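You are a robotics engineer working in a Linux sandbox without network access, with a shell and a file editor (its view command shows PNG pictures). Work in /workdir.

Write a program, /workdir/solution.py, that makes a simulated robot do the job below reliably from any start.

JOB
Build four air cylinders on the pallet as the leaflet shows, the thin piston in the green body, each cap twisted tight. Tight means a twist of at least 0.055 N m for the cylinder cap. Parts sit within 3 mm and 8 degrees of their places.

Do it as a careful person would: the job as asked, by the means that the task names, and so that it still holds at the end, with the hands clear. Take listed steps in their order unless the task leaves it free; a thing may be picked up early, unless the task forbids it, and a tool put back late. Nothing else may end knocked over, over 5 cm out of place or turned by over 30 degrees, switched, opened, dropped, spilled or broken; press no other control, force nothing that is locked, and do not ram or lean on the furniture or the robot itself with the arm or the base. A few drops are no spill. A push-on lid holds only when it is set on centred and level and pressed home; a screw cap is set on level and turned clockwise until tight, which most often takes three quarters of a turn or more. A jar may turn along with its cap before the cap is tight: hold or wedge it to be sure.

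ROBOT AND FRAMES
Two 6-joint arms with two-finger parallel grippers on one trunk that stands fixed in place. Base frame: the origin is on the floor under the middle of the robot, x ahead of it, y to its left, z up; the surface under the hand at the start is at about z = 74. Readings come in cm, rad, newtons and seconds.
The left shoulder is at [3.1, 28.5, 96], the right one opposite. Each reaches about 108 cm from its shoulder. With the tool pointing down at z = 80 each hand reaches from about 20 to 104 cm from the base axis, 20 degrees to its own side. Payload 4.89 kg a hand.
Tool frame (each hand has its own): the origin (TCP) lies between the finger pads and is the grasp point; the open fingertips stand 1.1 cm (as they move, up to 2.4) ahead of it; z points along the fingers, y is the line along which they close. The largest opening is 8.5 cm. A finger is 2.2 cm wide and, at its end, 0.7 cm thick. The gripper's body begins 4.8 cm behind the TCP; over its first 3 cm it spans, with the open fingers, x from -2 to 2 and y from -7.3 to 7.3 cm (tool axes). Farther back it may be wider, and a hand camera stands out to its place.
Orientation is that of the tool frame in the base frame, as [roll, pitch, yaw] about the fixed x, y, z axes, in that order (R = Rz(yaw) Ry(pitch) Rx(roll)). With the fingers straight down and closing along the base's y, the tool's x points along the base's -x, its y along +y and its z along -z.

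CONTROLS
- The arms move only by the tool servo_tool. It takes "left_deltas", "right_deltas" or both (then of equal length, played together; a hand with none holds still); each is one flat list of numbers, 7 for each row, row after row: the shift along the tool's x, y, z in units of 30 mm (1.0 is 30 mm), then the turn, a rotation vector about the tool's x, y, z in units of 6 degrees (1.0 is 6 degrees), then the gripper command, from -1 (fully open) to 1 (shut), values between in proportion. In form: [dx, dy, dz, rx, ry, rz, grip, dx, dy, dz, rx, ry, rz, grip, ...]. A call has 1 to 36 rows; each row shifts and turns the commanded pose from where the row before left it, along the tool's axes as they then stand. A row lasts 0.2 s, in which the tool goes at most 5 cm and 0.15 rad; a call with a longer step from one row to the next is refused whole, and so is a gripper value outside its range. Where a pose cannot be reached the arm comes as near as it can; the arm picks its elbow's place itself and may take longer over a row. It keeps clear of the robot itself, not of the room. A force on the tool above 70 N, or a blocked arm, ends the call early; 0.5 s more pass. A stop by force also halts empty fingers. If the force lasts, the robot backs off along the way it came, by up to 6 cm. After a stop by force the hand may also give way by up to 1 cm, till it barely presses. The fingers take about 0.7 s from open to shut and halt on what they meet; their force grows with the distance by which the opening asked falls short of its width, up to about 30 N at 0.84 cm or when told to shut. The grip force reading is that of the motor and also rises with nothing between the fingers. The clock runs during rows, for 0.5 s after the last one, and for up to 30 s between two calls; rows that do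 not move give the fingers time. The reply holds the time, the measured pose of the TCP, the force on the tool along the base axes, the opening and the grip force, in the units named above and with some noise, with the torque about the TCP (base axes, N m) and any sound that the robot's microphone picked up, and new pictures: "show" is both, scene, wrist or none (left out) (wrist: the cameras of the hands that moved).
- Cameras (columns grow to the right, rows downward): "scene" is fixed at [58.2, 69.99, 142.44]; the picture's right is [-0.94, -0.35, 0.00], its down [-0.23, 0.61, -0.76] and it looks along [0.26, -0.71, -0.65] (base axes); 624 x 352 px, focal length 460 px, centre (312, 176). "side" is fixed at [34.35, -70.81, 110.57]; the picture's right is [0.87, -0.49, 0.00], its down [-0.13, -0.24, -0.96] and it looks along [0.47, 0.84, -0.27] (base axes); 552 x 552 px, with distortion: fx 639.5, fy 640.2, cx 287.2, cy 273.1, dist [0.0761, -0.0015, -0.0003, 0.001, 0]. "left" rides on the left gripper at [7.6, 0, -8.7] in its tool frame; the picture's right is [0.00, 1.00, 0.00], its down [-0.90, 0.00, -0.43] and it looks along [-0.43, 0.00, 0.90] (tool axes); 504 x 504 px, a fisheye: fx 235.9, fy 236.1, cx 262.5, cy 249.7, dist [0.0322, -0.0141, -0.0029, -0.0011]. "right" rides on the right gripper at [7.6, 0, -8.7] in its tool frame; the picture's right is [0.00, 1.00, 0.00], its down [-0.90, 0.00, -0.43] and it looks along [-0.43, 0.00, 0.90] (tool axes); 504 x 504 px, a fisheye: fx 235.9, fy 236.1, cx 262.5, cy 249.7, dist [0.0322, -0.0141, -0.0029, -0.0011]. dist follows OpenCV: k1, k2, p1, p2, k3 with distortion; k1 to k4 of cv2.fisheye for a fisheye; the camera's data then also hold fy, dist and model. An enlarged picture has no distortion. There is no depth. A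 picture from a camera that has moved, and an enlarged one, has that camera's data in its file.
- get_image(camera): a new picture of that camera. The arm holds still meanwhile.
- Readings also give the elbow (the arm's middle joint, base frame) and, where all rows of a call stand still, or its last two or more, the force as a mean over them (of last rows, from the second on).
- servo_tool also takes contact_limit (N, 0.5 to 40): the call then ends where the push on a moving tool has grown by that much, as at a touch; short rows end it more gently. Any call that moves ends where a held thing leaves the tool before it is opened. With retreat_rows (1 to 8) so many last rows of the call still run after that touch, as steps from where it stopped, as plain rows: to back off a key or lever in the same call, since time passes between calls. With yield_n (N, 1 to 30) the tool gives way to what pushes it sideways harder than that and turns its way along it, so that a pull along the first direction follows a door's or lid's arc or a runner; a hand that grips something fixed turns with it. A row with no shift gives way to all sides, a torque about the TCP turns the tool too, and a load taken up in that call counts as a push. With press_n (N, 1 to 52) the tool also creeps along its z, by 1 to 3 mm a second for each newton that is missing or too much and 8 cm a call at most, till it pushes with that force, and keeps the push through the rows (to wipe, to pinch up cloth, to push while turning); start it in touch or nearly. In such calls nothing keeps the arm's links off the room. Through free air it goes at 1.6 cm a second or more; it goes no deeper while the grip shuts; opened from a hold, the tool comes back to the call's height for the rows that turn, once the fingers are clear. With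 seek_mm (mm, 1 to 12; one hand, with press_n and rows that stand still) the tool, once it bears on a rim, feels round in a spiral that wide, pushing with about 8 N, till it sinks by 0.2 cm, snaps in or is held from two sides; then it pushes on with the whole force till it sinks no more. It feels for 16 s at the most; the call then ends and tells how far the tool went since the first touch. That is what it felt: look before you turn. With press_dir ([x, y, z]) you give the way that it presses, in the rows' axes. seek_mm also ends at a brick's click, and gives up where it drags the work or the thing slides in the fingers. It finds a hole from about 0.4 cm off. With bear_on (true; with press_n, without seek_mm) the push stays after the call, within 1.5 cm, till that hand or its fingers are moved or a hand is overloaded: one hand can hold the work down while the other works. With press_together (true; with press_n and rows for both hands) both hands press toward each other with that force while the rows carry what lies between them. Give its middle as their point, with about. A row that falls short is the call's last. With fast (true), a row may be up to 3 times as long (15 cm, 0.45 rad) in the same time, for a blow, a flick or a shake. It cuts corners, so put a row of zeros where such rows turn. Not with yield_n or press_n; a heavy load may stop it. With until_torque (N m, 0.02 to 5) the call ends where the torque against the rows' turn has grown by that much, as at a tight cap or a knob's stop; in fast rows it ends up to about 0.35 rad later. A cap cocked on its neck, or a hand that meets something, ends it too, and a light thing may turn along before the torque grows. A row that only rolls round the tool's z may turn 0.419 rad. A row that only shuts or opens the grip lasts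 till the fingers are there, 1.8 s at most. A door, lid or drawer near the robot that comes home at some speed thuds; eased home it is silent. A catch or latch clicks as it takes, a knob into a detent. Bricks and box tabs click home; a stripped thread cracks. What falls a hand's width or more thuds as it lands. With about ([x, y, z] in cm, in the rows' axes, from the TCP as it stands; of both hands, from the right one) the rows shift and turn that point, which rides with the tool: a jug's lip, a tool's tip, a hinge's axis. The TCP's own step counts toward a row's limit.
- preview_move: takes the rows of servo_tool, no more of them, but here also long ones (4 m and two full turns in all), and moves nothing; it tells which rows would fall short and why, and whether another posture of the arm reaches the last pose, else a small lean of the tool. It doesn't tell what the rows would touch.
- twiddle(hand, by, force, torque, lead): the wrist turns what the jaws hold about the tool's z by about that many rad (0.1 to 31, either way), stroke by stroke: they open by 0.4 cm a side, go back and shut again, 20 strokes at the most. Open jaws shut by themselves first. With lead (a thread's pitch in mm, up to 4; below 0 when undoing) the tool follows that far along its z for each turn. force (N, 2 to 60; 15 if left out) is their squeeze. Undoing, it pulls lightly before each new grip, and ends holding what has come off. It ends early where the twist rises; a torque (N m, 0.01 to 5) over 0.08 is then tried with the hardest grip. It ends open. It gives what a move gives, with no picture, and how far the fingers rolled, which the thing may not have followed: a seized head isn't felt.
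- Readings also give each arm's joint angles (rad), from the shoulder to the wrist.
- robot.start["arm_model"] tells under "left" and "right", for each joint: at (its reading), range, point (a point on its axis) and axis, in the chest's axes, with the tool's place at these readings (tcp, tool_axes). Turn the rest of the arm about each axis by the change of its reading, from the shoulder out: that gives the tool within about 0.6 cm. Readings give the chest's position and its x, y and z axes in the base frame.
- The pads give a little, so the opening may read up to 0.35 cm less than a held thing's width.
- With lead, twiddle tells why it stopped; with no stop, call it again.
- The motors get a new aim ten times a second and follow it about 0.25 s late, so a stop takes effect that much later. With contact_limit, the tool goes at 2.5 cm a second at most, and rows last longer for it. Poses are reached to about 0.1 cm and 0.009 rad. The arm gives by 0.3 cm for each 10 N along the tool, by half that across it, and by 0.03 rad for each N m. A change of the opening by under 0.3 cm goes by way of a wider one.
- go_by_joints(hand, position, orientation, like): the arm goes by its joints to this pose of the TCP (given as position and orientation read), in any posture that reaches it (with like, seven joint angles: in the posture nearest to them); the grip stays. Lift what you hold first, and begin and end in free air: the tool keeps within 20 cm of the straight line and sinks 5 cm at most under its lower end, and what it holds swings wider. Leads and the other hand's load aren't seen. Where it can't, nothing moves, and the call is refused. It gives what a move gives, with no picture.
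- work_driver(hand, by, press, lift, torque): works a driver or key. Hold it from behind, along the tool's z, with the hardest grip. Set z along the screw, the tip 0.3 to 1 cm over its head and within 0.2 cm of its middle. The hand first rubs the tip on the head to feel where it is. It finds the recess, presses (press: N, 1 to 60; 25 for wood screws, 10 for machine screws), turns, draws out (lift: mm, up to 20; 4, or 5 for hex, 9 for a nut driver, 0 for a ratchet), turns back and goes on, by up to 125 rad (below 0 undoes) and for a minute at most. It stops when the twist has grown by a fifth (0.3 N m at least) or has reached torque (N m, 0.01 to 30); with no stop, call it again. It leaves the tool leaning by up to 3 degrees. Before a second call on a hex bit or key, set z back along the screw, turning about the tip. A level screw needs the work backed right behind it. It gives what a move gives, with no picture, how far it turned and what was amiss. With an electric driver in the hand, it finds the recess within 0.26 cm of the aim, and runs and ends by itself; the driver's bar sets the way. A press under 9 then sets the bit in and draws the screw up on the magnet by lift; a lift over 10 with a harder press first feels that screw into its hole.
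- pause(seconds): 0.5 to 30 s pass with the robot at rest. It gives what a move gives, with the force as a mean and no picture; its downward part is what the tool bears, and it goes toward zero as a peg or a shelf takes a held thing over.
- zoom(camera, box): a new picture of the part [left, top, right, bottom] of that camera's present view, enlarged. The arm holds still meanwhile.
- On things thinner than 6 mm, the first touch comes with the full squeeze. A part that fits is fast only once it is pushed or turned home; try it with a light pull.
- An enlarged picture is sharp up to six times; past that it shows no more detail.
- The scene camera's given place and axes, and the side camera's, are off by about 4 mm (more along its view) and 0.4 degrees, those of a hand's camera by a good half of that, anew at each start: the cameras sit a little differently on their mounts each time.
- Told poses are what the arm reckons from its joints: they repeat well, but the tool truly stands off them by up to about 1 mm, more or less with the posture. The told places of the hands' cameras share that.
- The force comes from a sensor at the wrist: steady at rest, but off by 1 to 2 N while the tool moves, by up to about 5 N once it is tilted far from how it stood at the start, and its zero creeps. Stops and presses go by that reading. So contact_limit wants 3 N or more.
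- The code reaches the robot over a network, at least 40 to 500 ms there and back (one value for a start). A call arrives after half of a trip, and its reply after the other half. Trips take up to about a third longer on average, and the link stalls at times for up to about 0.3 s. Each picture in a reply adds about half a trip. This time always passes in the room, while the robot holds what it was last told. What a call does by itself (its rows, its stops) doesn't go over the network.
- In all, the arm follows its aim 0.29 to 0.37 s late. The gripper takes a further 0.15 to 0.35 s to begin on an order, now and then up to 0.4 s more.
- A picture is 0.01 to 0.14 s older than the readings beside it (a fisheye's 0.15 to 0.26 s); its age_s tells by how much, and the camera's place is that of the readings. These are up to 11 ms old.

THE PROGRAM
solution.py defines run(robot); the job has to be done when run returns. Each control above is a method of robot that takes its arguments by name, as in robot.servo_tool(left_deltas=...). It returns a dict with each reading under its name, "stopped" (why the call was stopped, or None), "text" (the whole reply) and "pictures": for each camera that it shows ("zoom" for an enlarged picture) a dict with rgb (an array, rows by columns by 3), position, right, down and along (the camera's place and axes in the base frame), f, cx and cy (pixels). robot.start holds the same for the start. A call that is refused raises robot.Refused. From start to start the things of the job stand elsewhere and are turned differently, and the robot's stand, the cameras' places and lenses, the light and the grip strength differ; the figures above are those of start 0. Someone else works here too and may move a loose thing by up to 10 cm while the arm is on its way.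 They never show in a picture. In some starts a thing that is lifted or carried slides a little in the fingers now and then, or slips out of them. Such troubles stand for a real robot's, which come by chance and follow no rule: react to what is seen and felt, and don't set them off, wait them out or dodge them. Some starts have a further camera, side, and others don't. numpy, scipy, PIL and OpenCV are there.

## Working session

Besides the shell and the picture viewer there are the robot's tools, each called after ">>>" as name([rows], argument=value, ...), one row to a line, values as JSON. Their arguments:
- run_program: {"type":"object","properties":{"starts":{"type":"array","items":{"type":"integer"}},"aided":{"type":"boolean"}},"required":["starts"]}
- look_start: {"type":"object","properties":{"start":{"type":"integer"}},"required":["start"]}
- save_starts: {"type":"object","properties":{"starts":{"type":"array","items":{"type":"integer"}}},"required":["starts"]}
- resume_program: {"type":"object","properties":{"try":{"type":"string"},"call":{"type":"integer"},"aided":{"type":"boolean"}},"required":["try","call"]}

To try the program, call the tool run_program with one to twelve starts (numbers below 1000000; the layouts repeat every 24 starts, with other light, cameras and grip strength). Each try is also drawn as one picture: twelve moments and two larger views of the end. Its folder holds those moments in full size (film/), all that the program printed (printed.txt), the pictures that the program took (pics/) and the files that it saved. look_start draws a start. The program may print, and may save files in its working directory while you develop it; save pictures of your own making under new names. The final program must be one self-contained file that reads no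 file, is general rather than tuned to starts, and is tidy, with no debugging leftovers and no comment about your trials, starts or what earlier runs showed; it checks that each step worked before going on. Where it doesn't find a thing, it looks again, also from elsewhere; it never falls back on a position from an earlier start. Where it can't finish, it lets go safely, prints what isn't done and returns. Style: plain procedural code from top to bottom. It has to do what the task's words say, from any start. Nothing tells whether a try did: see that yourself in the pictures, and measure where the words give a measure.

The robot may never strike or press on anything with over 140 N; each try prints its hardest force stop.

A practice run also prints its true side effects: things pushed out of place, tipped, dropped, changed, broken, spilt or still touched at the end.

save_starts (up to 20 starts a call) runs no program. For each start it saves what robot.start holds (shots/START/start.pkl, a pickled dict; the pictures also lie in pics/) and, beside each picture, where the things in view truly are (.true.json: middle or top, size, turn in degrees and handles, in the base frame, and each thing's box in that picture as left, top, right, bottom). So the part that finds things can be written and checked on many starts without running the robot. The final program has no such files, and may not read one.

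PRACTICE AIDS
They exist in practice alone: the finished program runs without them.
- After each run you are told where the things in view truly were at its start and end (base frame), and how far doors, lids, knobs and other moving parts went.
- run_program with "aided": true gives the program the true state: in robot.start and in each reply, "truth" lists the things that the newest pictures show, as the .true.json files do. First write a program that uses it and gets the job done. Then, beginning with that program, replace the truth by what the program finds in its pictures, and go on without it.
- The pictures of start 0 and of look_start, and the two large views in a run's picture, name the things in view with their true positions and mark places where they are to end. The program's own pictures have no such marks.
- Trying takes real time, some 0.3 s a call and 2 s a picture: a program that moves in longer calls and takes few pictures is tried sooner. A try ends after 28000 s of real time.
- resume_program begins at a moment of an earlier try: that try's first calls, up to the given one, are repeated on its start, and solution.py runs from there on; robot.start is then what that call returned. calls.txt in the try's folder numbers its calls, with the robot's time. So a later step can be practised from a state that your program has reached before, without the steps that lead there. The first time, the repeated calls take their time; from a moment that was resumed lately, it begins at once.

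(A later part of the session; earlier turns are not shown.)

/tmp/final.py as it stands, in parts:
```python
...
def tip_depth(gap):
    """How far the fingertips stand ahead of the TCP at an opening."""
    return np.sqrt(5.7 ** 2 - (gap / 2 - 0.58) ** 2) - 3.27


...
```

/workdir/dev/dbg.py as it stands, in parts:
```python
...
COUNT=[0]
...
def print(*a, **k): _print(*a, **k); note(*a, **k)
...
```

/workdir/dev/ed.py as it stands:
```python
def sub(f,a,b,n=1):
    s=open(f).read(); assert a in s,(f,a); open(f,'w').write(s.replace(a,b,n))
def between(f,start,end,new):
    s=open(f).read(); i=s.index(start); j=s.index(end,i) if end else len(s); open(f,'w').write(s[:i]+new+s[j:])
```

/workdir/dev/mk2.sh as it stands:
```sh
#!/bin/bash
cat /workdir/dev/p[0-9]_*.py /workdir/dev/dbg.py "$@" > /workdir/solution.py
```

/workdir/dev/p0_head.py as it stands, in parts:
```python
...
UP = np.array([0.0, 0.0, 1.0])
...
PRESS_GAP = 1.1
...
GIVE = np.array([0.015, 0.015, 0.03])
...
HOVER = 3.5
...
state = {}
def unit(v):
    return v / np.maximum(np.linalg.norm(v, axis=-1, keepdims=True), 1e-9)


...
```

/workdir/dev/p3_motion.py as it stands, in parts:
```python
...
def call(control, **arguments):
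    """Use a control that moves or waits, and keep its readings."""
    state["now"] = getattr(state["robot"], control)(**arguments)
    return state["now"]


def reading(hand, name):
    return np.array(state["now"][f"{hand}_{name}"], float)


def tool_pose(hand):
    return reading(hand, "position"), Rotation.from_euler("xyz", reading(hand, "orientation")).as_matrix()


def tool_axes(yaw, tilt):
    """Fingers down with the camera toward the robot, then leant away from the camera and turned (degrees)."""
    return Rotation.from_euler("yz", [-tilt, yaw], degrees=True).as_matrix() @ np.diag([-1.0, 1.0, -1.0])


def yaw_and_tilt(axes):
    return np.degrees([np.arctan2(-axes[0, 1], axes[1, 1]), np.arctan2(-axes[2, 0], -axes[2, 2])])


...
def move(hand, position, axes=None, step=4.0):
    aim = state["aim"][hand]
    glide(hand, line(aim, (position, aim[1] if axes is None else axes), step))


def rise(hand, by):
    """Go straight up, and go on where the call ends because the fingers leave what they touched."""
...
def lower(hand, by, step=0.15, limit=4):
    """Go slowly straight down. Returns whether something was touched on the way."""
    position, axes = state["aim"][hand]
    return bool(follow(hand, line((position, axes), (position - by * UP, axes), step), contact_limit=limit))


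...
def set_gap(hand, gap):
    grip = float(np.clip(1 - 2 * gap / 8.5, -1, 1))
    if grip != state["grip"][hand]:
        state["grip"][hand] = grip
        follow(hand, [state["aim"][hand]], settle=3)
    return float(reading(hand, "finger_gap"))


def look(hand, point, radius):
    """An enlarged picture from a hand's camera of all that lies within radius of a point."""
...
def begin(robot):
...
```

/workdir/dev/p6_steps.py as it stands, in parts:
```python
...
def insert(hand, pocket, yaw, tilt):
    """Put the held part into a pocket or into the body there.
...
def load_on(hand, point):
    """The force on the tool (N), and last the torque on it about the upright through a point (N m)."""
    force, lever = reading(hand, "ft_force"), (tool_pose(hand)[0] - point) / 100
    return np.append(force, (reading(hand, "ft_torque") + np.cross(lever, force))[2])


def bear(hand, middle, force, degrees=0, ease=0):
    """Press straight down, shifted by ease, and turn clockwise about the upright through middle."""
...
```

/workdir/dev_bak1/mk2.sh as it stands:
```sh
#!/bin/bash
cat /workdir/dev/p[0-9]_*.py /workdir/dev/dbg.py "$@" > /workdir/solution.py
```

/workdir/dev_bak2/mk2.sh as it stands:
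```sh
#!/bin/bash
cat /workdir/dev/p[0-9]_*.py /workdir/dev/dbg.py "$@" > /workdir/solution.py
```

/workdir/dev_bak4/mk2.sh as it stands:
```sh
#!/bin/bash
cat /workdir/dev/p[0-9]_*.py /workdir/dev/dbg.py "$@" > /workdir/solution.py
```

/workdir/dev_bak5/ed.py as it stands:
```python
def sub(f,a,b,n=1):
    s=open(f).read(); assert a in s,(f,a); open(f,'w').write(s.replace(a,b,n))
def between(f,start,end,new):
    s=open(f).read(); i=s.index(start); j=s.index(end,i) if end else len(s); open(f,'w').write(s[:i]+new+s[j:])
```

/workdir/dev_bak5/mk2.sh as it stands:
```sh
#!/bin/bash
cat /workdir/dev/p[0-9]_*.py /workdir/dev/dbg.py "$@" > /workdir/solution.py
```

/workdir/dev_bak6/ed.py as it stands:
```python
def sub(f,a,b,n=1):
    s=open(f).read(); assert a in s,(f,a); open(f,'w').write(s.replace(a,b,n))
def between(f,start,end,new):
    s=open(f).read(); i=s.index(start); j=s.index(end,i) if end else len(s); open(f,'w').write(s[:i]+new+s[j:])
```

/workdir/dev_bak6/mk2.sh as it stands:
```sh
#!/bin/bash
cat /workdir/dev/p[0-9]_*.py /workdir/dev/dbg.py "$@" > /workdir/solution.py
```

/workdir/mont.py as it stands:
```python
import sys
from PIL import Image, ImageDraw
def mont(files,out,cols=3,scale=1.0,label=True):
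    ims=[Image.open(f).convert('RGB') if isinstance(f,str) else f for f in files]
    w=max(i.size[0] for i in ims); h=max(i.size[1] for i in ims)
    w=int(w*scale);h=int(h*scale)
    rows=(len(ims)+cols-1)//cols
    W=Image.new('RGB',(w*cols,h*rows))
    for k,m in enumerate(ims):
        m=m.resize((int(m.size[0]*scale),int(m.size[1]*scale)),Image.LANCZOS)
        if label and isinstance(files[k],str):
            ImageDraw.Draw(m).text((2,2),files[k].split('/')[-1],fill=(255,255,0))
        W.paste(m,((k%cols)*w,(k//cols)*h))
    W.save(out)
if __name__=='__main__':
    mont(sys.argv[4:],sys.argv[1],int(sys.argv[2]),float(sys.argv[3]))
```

View /workdir/m.png

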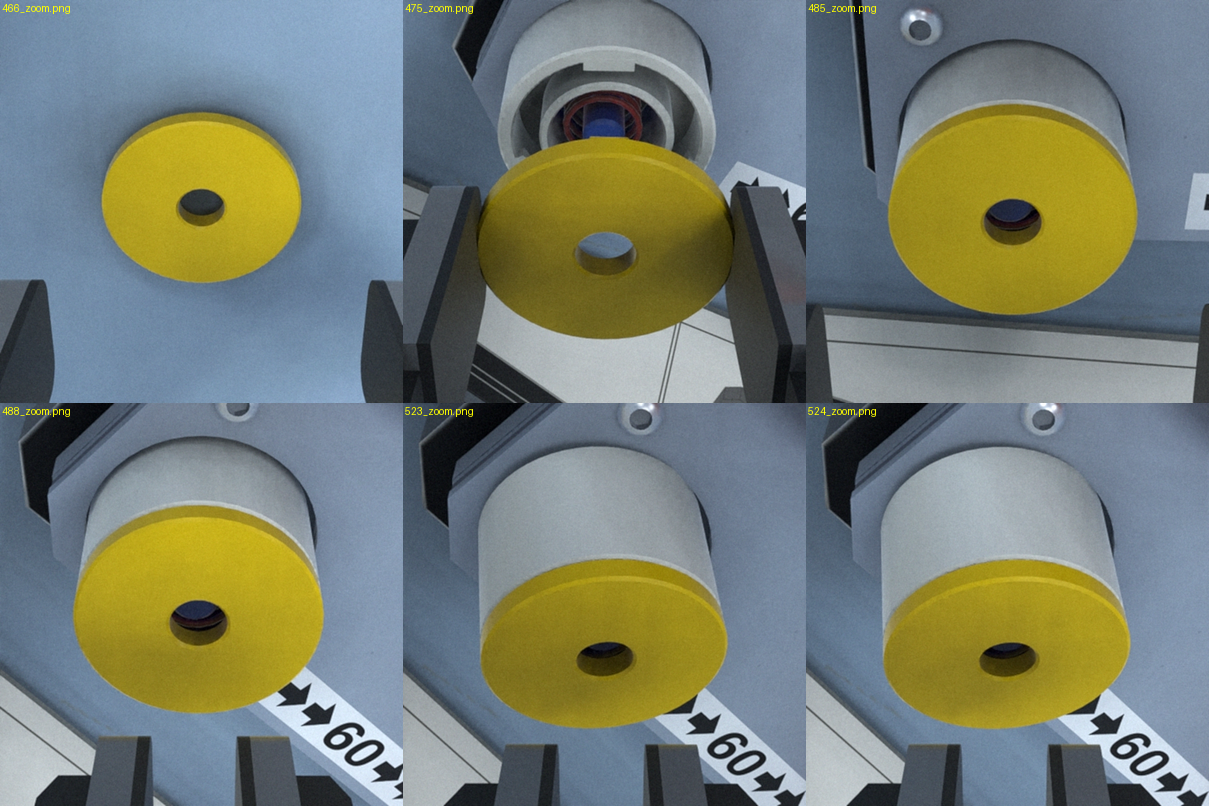

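```bash
cd /workdir && grep -n "^def load_on" -A45 dev/p6_steps.py | cut -c1-200 | grep -n "note\|twists"; cat > dev/e29.py <<'EOF'


def run(robot):
    begin(robot)
    hand = state["hand"] = "right"
    state["grip"][hand] = float(1 - 2 * PRESS_GAP / 8.5)
    p, axes = tool_pose(hand)
    top = p + axes @ [1.1 * (axes[2, 0] < -0.05), 0, tip_depth(PRESS_GAP)] - 0.7 * UP
    print("top", top, yaw_and_tilt(axes), reading(hand, "joint angles"))
    zero = load_on(hand, top)
    lower(hand, 1.2)
    def show(tag):
        p, axes = tool_pose(hand)
        tip = p + axes @ [1.1, 0, tip_depth(PRESS_GAP)]
        T = [t for t in robot.get_image(camera=hand).get("truth", []) if "cap" in t["name"] or "pallet" in t["name"]]
        cap = min([t for t in T if "cap" in t["name"]], key=lambda t: np.linalg.norm(np.array(t["centre"]) - top))["centre"]
        pal = [t["centre"] for t in T if "pallet" in t["name"]]
        print(tag, "tip", (tip - top).round(2), yaw_and_tilt(axes).round(1), "F", (load_on(hand, top) - zero).round(3), "T", reading(hand, "ft_torque"), "gap", reading(hand, "finger_gap"), "cap", (cap - top).round(2), pal)
        v = look(hand, top, 3.5); COUNT[0] += 1
        cv2.imwrite("t%02d.png" % COUNT[0], v["rgb"].astype(np.uint8)[..., ::-1])
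    show("touch")
    for force, degrees in ((18, 0), (33, 0), (46, 0), (46, 35)) + ((46, 7),) * 5:
        bear(hand, top, force, degrees, GIVE[0] * (load_on(hand, top) - zero)[:3] * [1, 1, 0])
        show("%d %d" % (force, degrees))
    rise(hand, HOVER)
    show("up")
EOF
dev/mk2.sh dev/e29.py
```

```text
13:376-    note("  bear", force, degrees, tool_pose(hand)[0].round(2), load_on(hand, middle), reading(hand, "finger_gap"), state["now"]["stopped"] or "")
28:391-    note("  zero", zero, "touch", tool_pose(hand)[0] + axes @ [1.1 * (axes[2, 0] < -0.05), 0, tip_depth(PRESS_GAP)] - top)
30:393-    note("", (twists := []) or "", end="")
34:397-        note("", twists.append((load_on(hand, top) - zero)[3]) or "", end="")
38:401-    note("  twists", np.array(twists))
```

>>> resume_program(try="053_start306", call=440, aided=true)

```text
start 306: the program ran to its end; ended at 1033 s after 37 calls; force stops 0; side effects: ac cap1 is still touched; ac body2 is still touched; picture: runs/054_start306/film.png
truly, at the start (base frame, cm): assembly pallet middle [88.0, 1.9, 76.0], turned 4.0 degrees; wide-bore cylinder body middle [107.2, 20.6, 75.2], turned 70.0 degrees; wide piston middle [78.1, 10.0, 75.0], turned 125.0 degrees; coil spring middle [92.1, -32.2, 74.7], turned -10.0 degrees; narrow-bore cylinder body middle [73.3, 25.0, 75.1], turned -159.0 degrees; thin piston middle [86.0, -11.8, 75.0], turned 43.0 degrees; wide-bore cylinder body middle [88.7, 19.0, 75.2], turned -166.0 degrees; wide piston middle [73.6, 4.1, 75.0], turned 109.0 degrees; coil spring middle [90.1, -15.9, 74.7], turned -91.0 degrees; wide-bore cylinder body middle [82.3, 17.1, 75.2], turned -173.0 degrees; wide piston middle [69.4, 7.8, 75.0], turned 139.0 degrees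; coil spring middle [71.3, -20.2, 74.7], turned 50.0 degrees; cylinder cap middle [88.2, -21.6, 74.4], turned -170.0 degrees; cylinder cap middle [81.7, -21.7, 74.4], turned -2.0 degrees; cylinder cap middle [76.3, -28.7, 74.4], turned -125.0 degrees; cylinder cap middle [78.0, -14.8, 74.4], turned 53.0 degrees
truly, at the end (base frame, cm): assembly pallet middle [90.2, 2.6, 76.0], turned -11.0 degrees; wide-bore cylinder body middle [85.9, -2.4, 78.7], turned 84.0 degrees; wide piston middle [94.6, 7.7, 78.8], turned 69.0 degrees; coil spring middle [86.0, -2.4, 78.9], turned -27.0 degrees; narrow-bore cylinder body middle [88.1, 8.9, 78.6], turned 142.0 degrees; thin piston middle [88.1, 8.9, 78.8], turned -55.0 degrees; wide-bore cylinder body middle [92.4, -3.6, 79.4], turned 91.0 degrees; wide piston middle [85.8, -2.4, 78.8], turned 92.0 degrees; coil spring middle [88.1, 8.9, 78.9], turned -146.0 degrees; wide-bore cylinder body middle [94.5, 7.6, 78.7], turned 124.0 degrees; wide piston middle [92.4, -3.7, 79.5], turned 103.0 degrees; coil spring middle [92.3, -3.6, 79.7], turned 17.0 degrees; cylinder cap middle [88.1, 8.9, 79.7], turned 120.0 degrees; cylinder cap middle [92.4, -3.6, 80.7], turned -65.0 degrees; cylinder cap middle [76.3, -28.7, 74.4], turned -125.0 degrees; cylinder cap middle [94.5, 7.6, 80.0], turned -10.0 degrees
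top [91.763 -3.715 80.232] [49.944 14.496] [ 0.241  1.19   0.     0.555  1.955  1.424 -0.614]
touch tip [0.01 0.   0.19] [50.  14.5] F [0.5  0.5  1.5  0.02] T [-0.1   0.15  0.  ] gap 1.12 cap [ 0.04  0.02 -0.23] [[88.1, 1.8, 76.0]]
18 0 tip [0.05 0.05 0.14] [49.9 14.5] F [-5.4   -3.2   15.5    0.001] T [-0.23  0.26 -0.03] gap 1.12 cap [ 0.04  0.12 -0.23] [[88.1, 1.8, 76.0]]
33 0 tip [0.09 0.04 0.11] [49.9 14.8] F [-6.6   -4.    31.4    0.011] T [-0.17  0.37 -0.02] gap 1.12 cap [ 0.14  0.12 -0.33] [[88.1, 1.8, 76.1]]
46 0 tip [0.12 0.04 0.09] [49.9 15. ] F [-7.6   -4.7   44.3    0.011] T [-0.25  0.51 -0.02] gap 1.16 cap [ 0.14  0.12 -0.33] [[88.1, 1.9, 76.1]]
46 35 tip [ 0.26  0.24 -0.45] [15.3 15.3] F [ 2.1    3.5   34.4   -0.004] T [-0.05  0.31 -0.04] gap 3.64 cap [-0.06  0.02 -0.33] [[88.1, 1.9, 76.0]]
46 7 tip [ 0.44  0.38 -4.51] [ 8. 15.] F [ 3.     5.7    9.7   -0.113] T [ 0.18  0.17 -0.17] gap 8.56 cap [-0.36 -0.18 -0.23] [[87.9, 1.7, 76.0]]
46 7 tip [ 0.86  0.19 -5.03] [ 1.5 15.3] F [-3.     1.2   35.2    0.275] T [-0.81  0.2   0.23] gap 8.2 cap [ 0.04 -0.18 -0.23] [[88.0, 1.7, 76.2]]
46 7 tip [ 1.2   0.04 -5.04] [-4.9 15.8] F [ 2.4    0.7   44.3    0.552] T [-1.    0.27  0.52] gap 8.2 cap [ 0.04 -0.28 -0.23] [[88.3, 1.9, 76.2]]
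46 7 tip [ 1.38 -0.13 -5.05] [-11.8  16. ] F [ 9.9    1.4   44.5    0.811] T [-1.02  0.29  0.75] gap 8.2 cap [ 0.14 -0.28 -0.23] [[89.2, 2.2, 76.0]]
46 7 tip [ 1.48 -0.27 -5.05] [-18.8  16. ] F [11.1   2.1  46.5   0.79] T [-0.95  0.44  0.69] gap 8.24 cap [ 0.24 -0.28 -0.23] [[89.8, 2.4, 76.0]]
up tip [ 1.54 -0.23 -1.5 ] [-18.8  16. ] F [-0.2   -0.1   -0.6   -0.009] T [ 0.    0.04 -0.03] gap 3.88 cap [0.64 0.12 0.47] [[90.2, 2.6, 76.0]]
```

```bash
cd /workdir/runs/054_start306 && python3 /workdir/mont.py /workdir/m.png 3 0.7 t01.png t04.png t05.png; cd /workdir; grep -h "bear 46" runs/049_*/log.txt runs/048_*/log.txt runs/051_*/log.txt | awk '{g=$NF; if (g+0<0.9 || g+0>1.4) print}' | head -20; grep -h "bear 46" runs/049_*/log.txt runs/051_*/log.txt | wc -l
```

```text
  bear 46 7 [89.73 -1.21 82.7 ] [-6.     4.6   45.4    0.125] 1.41
  bear 46 7 [89.76 -1.25 82.67] [-5.2    4.9   45.3    0.133] 1.44
  bear 46 35 [82.72 16.58 82.39] [-0.4   -0.5    4.    -0.049] 1.12 stopped in row 7 (left hand): the held thing left the tool; the commanded pose is now the measured one
  bear 46 35 [77.12  8.36 82.39] [-5.8   -1.    44.1    0.003] 1.57
  bear 46 0 [81.48 22.95 82.36] [-5.1    0.9   43.7    0.038] 1.43
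  bear 46 0 [92.73 14.4  82.72] [-5.4    0.4   44.     0.005] 0.04
  bear 46 8.75 [84.77 -0.7  82.75] [-1.7    1.9   46.1    0.071] 0.13
  bear 46 0 [91.74  7.89 82.88] [-6.5   3.4  45.    0.05] 0.84
  bear 46 25 [89.66 -2.68 82.74] [-5.1    2.5   45.4    0.056] 0.0
  bear 46 35 [94.49 -2.56 82.9 ] [-6.4    6.2   44.4   -0.007] 0.0
253
```

View /workdir/m.png

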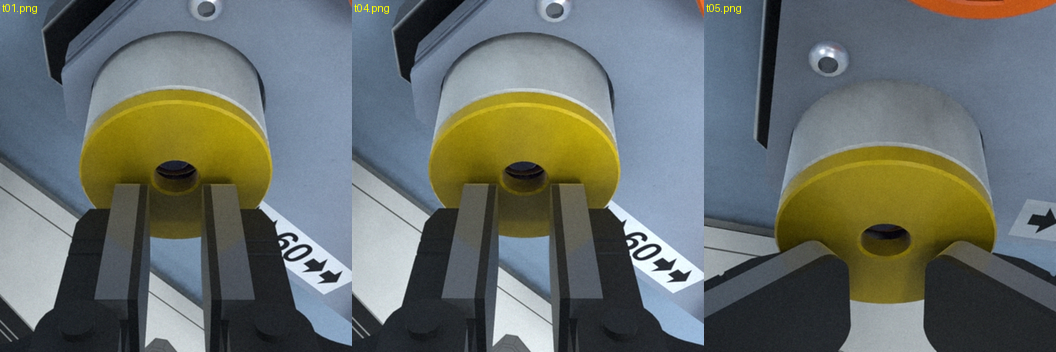

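```bash
cd /workdir
cat > dev/e30.py <<'EOF'


VARIANTS = [(0, 46, 0), (0, 46, 0.6), (0, 46, -0.6), (0, 52, 0), (1.1, 38, 0), (0.5, 46, 0), (1.1, 46, 0)]


def run(robot):
    begin(robot)
    hand = state["hand"] = "right"
    state["grip"][hand] = float(1 - 2 * PRESS_GAP / 8.5)
    p0, axes0 = tool_pose(hand)
    top = p0 + axes0 @ [1.1, 0, tip_depth(PRESS_GAP)] - 0.7 * UP
    for gap, most, off in VARIANTS:
        cap = min([t["centre"] for t in robot.get_image(camera=hand)["truth"] if "cap" in t["name"]], key=lambda c: np.linalg.norm(c - top))
        top = np.array([*cap[:2], top[2]])
        set_gap(hand, gap)
        move(hand, top + 0.7 * UP + off * unit(axes0[:, 0] * [1, 1, 0]) - axes0 @ [1.1, 0, tip_depth(gap)], axes0, step=1.5)
        zero = np.mean([load_on(hand, top) for _ in range(3) if call("pause", seconds=0.5)], axis=0)
        lower(hand, 1.2)
        level, out = tool_pose(hand)[0][2], []
        for force, degrees in ((18, 0), (33, 0), (most, 0), (most, 35)) + ((most, 7),) * 5:
            bear(hand, top, force, degrees, GIVE[0] * (load_on(hand, top) - zero)[:3] * [1, 1, 0])
            L = load_on(hand, top) - zero
            out.append("%.0f/%.2f/%.1f/%.2f" % (np.hypot(*L[:2]), L[3], reading(hand, "finger_gap"), level - tool_pose(hand)[0][2]))
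            if tool_pose(hand)[0][2] < level - 0.3:
                break
        v = look(hand, top, 3.5); COUNT[0] += 1
        cv2.imwrite("t%02d.png" % COUNT[0], v["rgb"].astype(np.uint8)[..., ::-1])
        rise(hand, 2)
        T = robot.get_image(camera=hand)["truth"]
        near = lambda n: min([t for t in T if n in t["name"]], key=lambda t: np.linalg.norm(t["centre"] - top))
        print(gap, most, off, " ".join(out[2:]), near("cap")["centre"], [near(n).get("turn", near(n).get("yaw_deg")) for n in ("cap", "body")])
    print(near("cap"))
EOF
dev/mk2.sh dev/e30.py
```

```text
(no output)
```

>>> resume_program(try="053_start306", call=440, aided=true)

```text
start 306: the program ran to its end; ended at 1237 s after 139 calls; force stops 0; side effects: none; picture: runs/055_start306/film.png
truly, at the start (base frame, cm): assembly pallet middle [88.0, 1.9, 76.0], turned 4.0 degrees; wide-bore cylinder body middle [107.2, 20.6, 75.2], turned 70.0 degrees; wide piston middle [78.1, 10.0, 75.0], turned 125.0 degrees; coil spring middle [92.1, -32.2, 74.7], turned -10.0 degrees; narrow-bore cylinder body middle [73.3, 25.0, 75.1], turned -159.0 degrees; thin piston middle [86.0, -11.8, 75.0], turned 43.0 degrees; wide-bore cylinder body middle [88.7, 19.0, 75.2], turned -166.0 degrees; wide piston middle [73.6, 4.1, 75.0], turned 109.0 degrees; coil spring middle [90.1, -15.9, 74.7], turned -91.0 degrees; wide-bore cylinder body middle [82.3, 17.1, 75.2], turned -173.0 degrees; wide piston middle [69.4, 7.8, 75.0], turned 139.0 degrees; coil spring middle [71.3, -20.2, 74.7], turned 50.0 degrees; cylinder cap middle [88.2, -21.6, 74.4], turned -170.0 degrees; cylinder cap middle [81.7, -21.7, 74.4], turned -2.0 degrees; cylinder cap middle [76.3,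 -28.7, 74.4], turned -125.0 degrees; cylinder cap middle [78.0, -14.8, 74.4], turned 53.0 degrees
truly, at the end (base frame, cm): assembly pallet middle [88.4, 1.9, 76.0], turned 4.0 degrees; wide-bore cylinder body middle [85.5, -4.1, 78.7], turned 99.0 degrees; wide piston middle [91.3, 7.9, 78.8], turned 84.0 degrees; coil spring middle [85.6, -4.1, 78.9], turned -12.0 degrees; narrow-bore cylinder body middle [84.6, 7.4, 78.6], turned 157.0 degrees; thin piston middle [84.7, 7.4, 78.8], turned -40.0 degrees; coil spring middle [91.3, 7.8, 78.9], turned -109.0 degrees; wide-bore cylinder body middle [92.1, -3.6, 78.7], turned -135.0 degrees; wide piston middle [85.5, -4.2, 78.8], turned 107.0 degrees; coil spring middle [84.7, 7.4, 78.9], turned -131.0 degrees; wide-bore cylinder body middle [91.2, 7.8, 78.7], turned 139.0 degrees; wide piston middle [92.1, -3.6, 78.8], turned -123.0 degrees; coil spring middle [92.2, -3.6, 78.9], turned 152.0 degrees; cylinder cap middle [84.6, 7.4, 79.7], turned 136.0 degrees; cylinder cap middle [92.1, -3.6, 80.0], turned 69.0 degrees; cylinder cap middle [76.3, -28.7, 74.4], turned -125.0 degrees
0 46 0 7/-0.06/0.0/0.13 6/0.09/0.0/0.14 4/0.08/0.0/0.14 5/0.11/0.0/0.16 3/0.07/0.0/0.16 1/0.05/0.0/0.16 0/0.06/0.0/0.14 [91.7, -3.7, 80.0] [None, None]
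0 46 0.6 10/-0.00/0.0/0.11 2/0.08/0.0/0.09 1/0.06/0.0/0.09 2/0.07/0.0/0.11 3/-0.01/0.0/0.11 2/0.01/0.0/0.12 2/0.04/0.0/0.12 [91.8, -3.6, 80.0] [None, None]
0 46 -0.6 4/-0.02/0.0/0.15 7/0.13/0.0/0.13 5/0.09/0.0/0.12 6/0.15/0.0/0.17 6/0.12/0.0/0.12 6/0.11/0.0/0.12 6/0.13/0.0/0.10 [91.9, -3.7, 80.0] [None, None]
0 52 0 7/-0.04/0.0/0.15 4/0.18/0.0/0.19 3/0.13/0.0/0.16 3/0.18/0.0/0.16 3/0.15/0.0/0.19 2/0.12/0.0/0.19 5/0.09/0.0/0.16 [91.9, -3.7, 80.0] [None, None]
1.1 38 0 8/0.01/1.1/0.10 4/0.05/1.1/0.10 2/0.05/1.2/0.10 3/0.06/1.1/0.09 2/0.07/1.2/0.09 3/0.03/1.1/0.09 1/0.04/1.1/0.09 [91.9, -3.7, 80.0] [None, None]
0.5 46 0 8/0.02/0.5/0.09 4/0.10/0.4/0.10 4/0.06/0.4/0.10 2/0.03/0.4/0.11 3/0.05/0.4/0.11 2/0.06/0.4/0.10 1/0.09/0.4/0.10 [92.0, -3.7, 80.0] [None, None]
1.1 46 0 8/-0.01/1.1/0.10 6/0.12/1.3/0.12 4/0.00/1.2/0.10 5/0.09/1.0/0.11 1/0.07/1.1/0.11 2/0.08/1.1/0.12 1/0.06/1.1/0.12 [92.1, -3.6, 80.0] [None, None]
{'name': 'cylinder cap', 'centre': [92.1, -3.6, 80.0], 'size': [4.0, 4.0, 0.8], 'yaw': 69.0, 'tilt': 0, 'foot_top_z': [79.5, 80.4]}
```

```bash
cd /workdir && python3 - <<'EOF'
import sys; sys.path.insert(0,'dev')
from ed import *
between('dev/e30.py','VARIANTS = ','\n\n\ndef run','VARIANTS = [(0, 46, -0.5), (0, 46, 0), (0, 46, -0.5), (0, 50, -0.7), (0, 50, -0.3), (0, 50, 0), (0, 50, 0.5), (0, 50, -0.5), (1.1, 46, 0)]')
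sub('dev/e30.py','near(n).get("turn", near(n).get("yaw_deg"))','near(n)["yaw"]')
sub('dev/e30.py','''    print(near("cap"))\n''','')
sub('dev/e30.py','''    for gap, most, off in VARIANTS:''','''    T = robot.get_image(camera=hand)["truth"]
    print([min([t for t in T if n in t["name"]], key=lambda t: np.linalg.norm(t["centre"] - top))["yaw"] for n in ("cap", "body")])
    for gap, most, off in VARIANTS:''')
EOF
dev/mk2.sh dev/e30.py
```

```text
(no output)
```

>>> resume_program(try="053_start306", call=440, aided=true)

```text
start 306: the program ran to its end; ended at 1211 s after 141 calls; force stops 0; side effects: none; picture: runs/056_start306/film.png
truly, at the start (base frame, cm): assembly pallet middle [88.0, 1.9, 76.0], turned 4.0 degrees; wide-bore cylinder body middle [107.2, 20.6, 75.2], turned 70.0 degrees; wide piston middle [78.1, 10.0, 75.0], turned 125.0 degrees; coil spring middle [92.1, -32.2, 74.7], turned -10.0 degrees; narrow-bore cylinder body middle [73.3, 25.0, 75.1], turned -159.0 degrees; thin piston middle [86.0, -11.8, 75.0], turned 43.0 degrees; wide-bore cylinder body middle [88.7, 19.0, 75.2], turned -166.0 degrees; wide piston middle [73.6, 4.1, 75.0], turned 109.0 degrees; coil spring middle [90.1, -15.9, 74.7], turned -91.0 degrees; wide-bore cylinder body middle [82.3, 17.1, 75.2], turned -173.0 degrees; wide piston middle [69.4, 7.8, 75.0], turned 139.0 degrees; coil spring middle [71.3, -20.2, 74.7], turned 50.0 degrees; cylinder cap middle [88.2, -21.6, 74.4], turned -170.0 degrees; cylinder cap middle [81.7, -21.7, 74.4], turned -2.0 degrees; cylinder cap middle [76.3, -28.7, 74.4], turned -125.0 degrees; cylinder cap middle [78.0, -14.8, 74.4], turned 53.0 degrees
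truly, at the end (base frame, cm): assembly pallet middle [87.8, 1.9, 76.0], turned 2.0 degrees; wide-bore cylinder body middle [84.8, -4.0, 78.7], turned 98.0 degrees; coil spring middle [85.0, -3.9, 78.9], turned -15.0 degrees; narrow-bore cylinder body middle [84.4, 7.5, 78.6], turned 156.0 degrees; wide-bore cylinder body middle [96.6, -3.6, 76.0], turned 92.0 degrees; wide piston middle [84.9, -4.0, 78.8], turned 105.0 degrees; wide-bore cylinder body middle [90.9, 7.8, 78.7], turned 137.0 degrees; wide piston middle [96.8, -3.6, 75.8], turned 88.0 degrees; coil spring middle [97.1, -3.5, 75.7], turned 173.0 degrees; cylinder cap middle [84.4, 7.5, 79.7], turned 134.0 degrees; cylinder cap middle [97.8, -3.5, 76.0], turned -88.0 degrees; cylinder cap middle [76.3, -28.7, 74.4], turned -125.0 degrees; cylinder cap middle [90.9, 7.8, 80.0], turned 3.0 degrees; cylinder leaflet middle [109.2, -6.5, 87.3], turned -91.0 degrees; filter bowl middle [88.5, -39.0, 78.1], turned -90.0 degrees; baffle nut middle [79.5, -35.5, 74.5], turned -90.0 degrees
[3.0, 137.0]
0 46 -0.5 5/-0.05/0.0/0.09 2/0.14/0.0/0.14 3/0.07/0.0/0.13 4/0.08/0.0/0.14 5/0.10/0.0/0.13 4/0.10/0.0/0.14 3/0.09/0.0/0.11 [91.8, -3.8, 80.0] [-44.0, 113.0]
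0 46 0 7/-0.02/0.0/0.09 5/0.10/0.0/0.13 4/0.03/0.0/0.14 5/0.10/0.0/0.14 4/0.12/0.0/0.13 4/0.09/0.0/0.13 2/0.09/0.0/0.14 [92.0, -3.6, 81.9] [-86.0, 71.0]
0 46 -0.5 5/-0.00/0.0/0.14 6/-0.02/0.0/0.26 10/-0.06/0.0/0.48 [92.7, -3.7, 80.6] [-42.0, 114.0]
0 50 -0.7 10/-0.12/0.0/0.36 [92.7, -3.5, 80.6] [-43.0, 114.0]
0 50 -0.3 7/-0.04/0.0/0.27 10/-0.01/0.0/0.53 [92.9, -3.8, 80.6] [-54.0, 102.0]
0 50 0 10/-0.01/0.0/0.40 [92.9, -3.6, 80.6] [-54.0, 102.0]
0 50 0.5 8/-0.06/0.0/0.33 [92.8, -3.6, 80.6] [-54.0, 102.0]
0 50 -0.5 13/-0.10/0.0/0.37 [92.9, -3.4, 80.6] [-55.0, 102.0]
1.1 46 0 9/-0.02/1.6/0.52 [97.8, -3.5, 76.0] [-88.0, 92.0]
```

```bash
cd /workdir
cat > dev/e30.py <<'EOF'


VARIANTS = [(0, 46, -0.7, 15), (0, 46, -0.7, 15), (0, 46, -0.9, 15), (0, 46, -0.7, 20), (0, 46, -0.9, 20), (0, 46, -0.7, 10), (0, 46, -0.7, 20), (0, 46, 0.7, 15), (0, 46, 0.9, 20), (0, 46, -0.5, 15)]


def run(robot):
    begin(robot)
    hand = state["hand"] = "right"
    state["grip"][hand] = float(1 - 2 * PRESS_GAP / 8.5)
    p0, axes0 = tool_pose(hand)
    top = p0 + axes0 @ [1.1, 0, tip_depth(PRESS_GAP)] - 0.7 * UP
    T = robot.get_image(camera=hand)["truth"]
    near = lambda n: min([t for t in T if n in t["name"]], key=lambda t: np.linalg.norm(t["centre"] - top))
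    for gap, most, off, tilt in VARIANTS:
        top, axes0, before = np.array([*near("cap")["centre"][:2], top[2]]), tool_axes(50, tilt), [near(n)["yaw"] for n in ("cap", "body")]
        set_gap(hand, gap)
        move(hand, top + 0.7 * UP + off * unit(axes0[:, 0] * [1, 1, 0]) - axes0 @ [1.1, 0, tip_depth(gap)], axes0, step=1.5)
        zero = np.mean([load_on(hand, top) for _ in range(3) if call("pause", seconds=0.5)], axis=0)
        lower(hand, 1.2)
        level, out = tool_pose(hand)[0][2], []
        for force, degrees in ((18, 0), (33, 0), (most, 0), (most, 35)) + ((most, 7),) * 5:
            bear(hand, top, force, degrees, GIVE[0] * (load_on(hand, top) - zero)[:3] * [1, 1, 0])
            L = load_on(hand, top) - zero
            out.append("%.0f/%.2f/%.2f" % (np.hypot(*L[:2]), L[3], level - tool_pose(hand)[0][2]))
            if tool_pose(hand)[0][2] < level - 0.3:
                break
        rise(hand, 2)
        T = robot.get_image(camera=hand)["truth"]
        print(off, tilt, " ".join(out[2:]), near("cap")["centre"], np.subtract(before, [near(n)["yaw"] for n in ("cap", "body")]) % 360)
        if near("cap")["centre"][2] > 80.15:
            break
EOF
dev/mk2.sh dev/e30.py
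```

```text
(no output)
```

>>> resume_program(try="053_start306", call=440, aided=true)

```text
start 306: the program ran to its end; ended at 1305 s after 167 calls; force stops 0; side effects: none; picture: runs/057_start306/film.png
truly, at the start (base frame, cm): assembly pallet middle [88.0, 1.9, 76.0], turned 4.0 degrees; wide-bore cylinder body middle [107.2, 20.6, 75.2], turned 70.0 degrees; wide piston middle [78.1, 10.0, 75.0], turned 125.0 degrees; coil spring middle [92.1, -32.2, 74.7], turned -10.0 degrees; narrow-bore cylinder body middle [73.3, 25.0, 75.1], turned -159.0 degrees; thin piston middle [86.0, -11.8, 75.0], turned 43.0 degrees; wide-bore cylinder body middle [88.7, 19.0, 75.2], turned -166.0 degrees; wide piston middle [73.6, 4.1, 75.0], turned 109.0 degrees; coil spring middle [90.1, -15.9, 74.7], turned -91.0 degrees; wide-bore cylinder body middle [82.3, 17.1, 75.2], turned -173.0 degrees; wide piston middle [69.4, 7.8, 75.0], turned 139.0 degrees; coil spring middle [71.3, -20.2, 74.7], turned 50.0 degrees; cylinder cap middle [88.2, -21.6, 74.4], turned -170.0 degrees; cylinder cap middle [81.7, -21.7, 74.4], turned -2.0 degrees; cylinder cap middle [76.3, -28.7, 74.4], turned -125.0 degrees; cylinder cap middle [78.0, -14.8, 74.4], turned 53.0 degrees
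truly, at the end (base frame, cm): assembly pallet middle [88.2, 1.7, 76.0], turned 3.0 degrees; wide-bore cylinder body middle [85.3, -4.2, 78.7], turned 98.0 degrees; wide piston middle [91.2, 7.7, 78.8], turned 83.0 degrees; coil spring middle [85.5, -4.1, 78.9], turned -14.0 degrees; narrow-bore cylinder body middle [84.7, 7.3, 78.6], turned 158.0 degrees; thin piston middle [84.8, 7.3, 78.8], turned -38.0 degrees; coil spring middle [91.3, 7.6, 78.9], turned -110.0 degrees; wide-bore cylinder body middle [91.8, -3.9, 78.7], turned -136.0 degrees; wide piston middle [85.3, -4.2, 78.8], turned 107.0 degrees; coil spring middle [84.8, 7.3, 78.9], turned -128.0 degrees; wide-bore cylinder body middle [91.3, 7.6, 78.7], turned 137.0 degrees; cylinder cap middle [84.7, 7.3, 79.7], turned 136.0 degrees; cylinder cap middle [91.8, -3.9, 80.0], turned 67.0 degrees; cylinder cap middle [76.3, -28.7, 74.4], turned -125.0 degrees; cylinder cap middle [91.3, 7.6, 80.0], turned 3.0 degrees; cylinder leaflet middle [109.2, -6.5, 87.3], turned -91.0 degrees
-0.7 15 4/-0.08/0.12 5/0.10/0.16 4/0.06/0.17 6/0.11/0.16 7/0.12/0.17 7/0.12/0.18 7/0.13/0.18 [91.8, -3.8, 80.0] [48. 26.]
-0.7 15 3/-0.07/0.13 9/0.12/0.20 11/0.15/0.25 12/0.17/0.33 [91.8, -3.8, 80.0] [23. 23.]
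-0.9 15 3/-0.05/0.11 9/0.09/0.24 9/0.07/0.26 11/0.14/0.32 [91.7, -3.7, 80.0] [26. 26.]
-0.7 20 5/-0.08/0.14 9/0.12/0.22 8/0.13/0.24 11/0.12/0.26 12/0.19/0.28 12/0.17/0.28 12/0.23/0.32 [91.5, -3.8, 80.0] [31. 31.]
-0.9 20 4/-0.12/0.17 11/0.10/0.25 11/0.08/0.29 13/0.15/0.34 [91.6, -3.8, 80.0] [25. 25.]
-0.7 10 3/-0.00/0.10 5/0.07/0.13 3/0.03/0.16 3/0.07/0.15 5/0.14/0.16 6/0.07/0.14 6/0.13/0.14 [91.6, -4.0, 80.0] [32. 31.]
-0.7 20 4/-0.04/0.13 10/0.14/0.21 10/0.15/0.26 13/0.23/0.33 [91.6, -4.0, 80.0] [24. 25.]
0.7 15 10/-0.02/0.07 9/0.06/0.08 6/0.03/0.08 4/0.03/0.09 3/0.05/0.10 3/0.00/0.09 2/0.01/0.08 [91.6, -3.9, 80.0] [30. 29.]
0.9 20 10/-0.04/0.14 8/0.05/0.11 5/0.01/0.11 3/0.07/0.13 3/0.01/0.13 2/0.01/0.13 2/0.04/0.12 [91.6, -3.8, 80.0] [29. 29.]
-0.5 15 5/-0.05/0.12 5/0.07/0.11 4/0.07/0.12 5/0.08/0.13 6/0.11/0.12 6/0.11/0.14 5/0.06/0.13 [91.8, -3.9, 80.0] [28. 28.]
```

```bash
cd /workdir
cat > dev/e31.py <<'EOF'


def run(robot):
    begin(robot)
    hand = state["hand"] = "right"
    state["grip"][hand] = float(1 - 2 * PRESS_GAP / 8.5)
    top = np.array([91.8, -3.7, 80.3])
    def show(tag):
        T = robot.get_image(camera=hand)["truth"]
        near = lambda n: min([t for t in T if n in t["name"]], key=lambda t: np.linalg.norm(t["centre"] - top))
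        print(tag, tool_pose(hand)[0], yaw_and_tilt(tool_pose(hand)[1]).round(0), reading(hand, "ft_force"), reading(hand, "finger_gap"), near("cap")["centre"], near("cap")["tilt"], near("pallet")["centre"], state["now"].get("stopped"))
    show("start")
    p, axes = tool_pose(hand)
    state["aim"][hand] = (p - axes @ (GIVE * (axes.T @ reading(hand, "ft_force"))), axes)
    rise(hand, 0.1); show("unloaded")
    set_gap(hand, 6); show("open")
    rise(hand, HOVER); show("up")
EOF
dev/mk2.sh dev/e31.py
```

```text
(no output)
```

>>> resume_program(try="053_start306", call=447, aided=true)

```text
start 306: the program ran to its end; ended at 1022 s after 10 calls; force stops 0; side effects: none; picture: runs/058_start306/film.png
truly, at the start (base frame, cm): assembly pallet middle [88.0, 1.9, 76.0], turned 4.0 degrees; wide-bore cylinder body middle [107.2, 20.6, 75.2], turned 70.0 degrees; wide piston middle [78.1, 10.0, 75.0], turned 125.0 degrees; coil spring middle [92.1, -32.2, 74.7], turned -10.0 degrees; narrow-bore cylinder body middle [73.3, 25.0, 75.1], turned -159.0 degrees; thin piston middle [86.0, -11.8, 75.0], turned 43.0 degrees; wide-bore cylinder body middle [88.7, 19.0, 75.2], turned -166.0 degrees; wide piston middle [73.6, 4.1, 75.0], turned 109.0 degrees; coil spring middle [90.1, -15.9, 74.7], turned -91.0 degrees; wide-bore cylinder body middle [82.3, 17.1, 75.2], turned -173.0 degrees; wide piston middle [69.4, 7.8, 75.0], turned 139.0 degrees; coil spring middle [71.3, -20.2, 74.7], turned 50.0 degrees; cylinder cap middle [88.2, -21.6, 74.4], turned -170.0 degrees; cylinder cap middle [81.7, -21.7, 74.4], turned -2.0 degrees; cylinder cap middle [76.3, -28.7, 74.4], turned -125.0 degrees; cylinder cap middle [78.0, -14.8, 74.4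], turned 53.0 degrees
truly, at the end (base frame, cm): assembly pallet middle [88.0, 2.6, 76.0], turned 5.0 degrees; wide-bore cylinder body middle [85.3, -3.5, 78.7], turned 100.0 degrees; coil spring middle [85.4, -3.5, 78.9], turned -11.0 degrees; narrow-bore cylinder body middle [84.3, 7.9, 78.6], turned 159.0 degrees; thin piston middle [84.3, 7.9, 78.8], turned -38.0 degrees; wide-bore cylinder body middle [91.8, -2.8, 79.1], turned 129.0 degrees; wide piston middle [85.3, -3.6, 78.8], turned 108.0 degrees; wide-bore cylinder body middle [90.7, 8.5, 78.7], turned 140.0 degrees; cylinder cap middle [84.3, 7.9, 79.7], turned 137.0 degrees; cylinder cap middle [91.8, -2.5, 80.3], turned -25.0 degrees; cylinder cap middle [76.3, -28.7, 74.4], turned -125.0 degrees; cylinder cap middle [90.7, 8.5, 80.0], turned 6.0 degrees; cylinder leaflet middle [109.2, -6.5, 87.3], turned -91.0 degrees; baffle nut middle [79.5, -35.5, 74.5], turned -90.0 degrees; filter bowl middle [88.5, -39.0, 78.1], turned -90.0 degrees; filter element middle [77.0, -42.5, 75.6], turned -90.0 degrees
start [92.39 -3.83 82.99] [ 8. 14.] [-4.3 -5.1 18.5] 2.68 [92.0, -3.3, 80.1] 5 [88.1, 1.9, 76.0] None
unloaded [92.32 -3.87 82.85] [ 8. 15.] [ 1.9 -3.3  6.9] 1.48 [91.9, -2.7, 80.0] 1 [88.0, 2.6, 76.0] None
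open [92.32 -3.86 82.87] [ 8. 15.] [0.2 0.8 0.5] 6.0 [91.8, -2.5, 80.3] 12 [88.0, 2.6, 76.0] None
up [92.37 -3.86 86.37] [ 8. 14.] [0.  0.1 0.5] 6.0 [91.8, -2.5, 80.3] 12 [88.0, 2.6, 76.0] None
```

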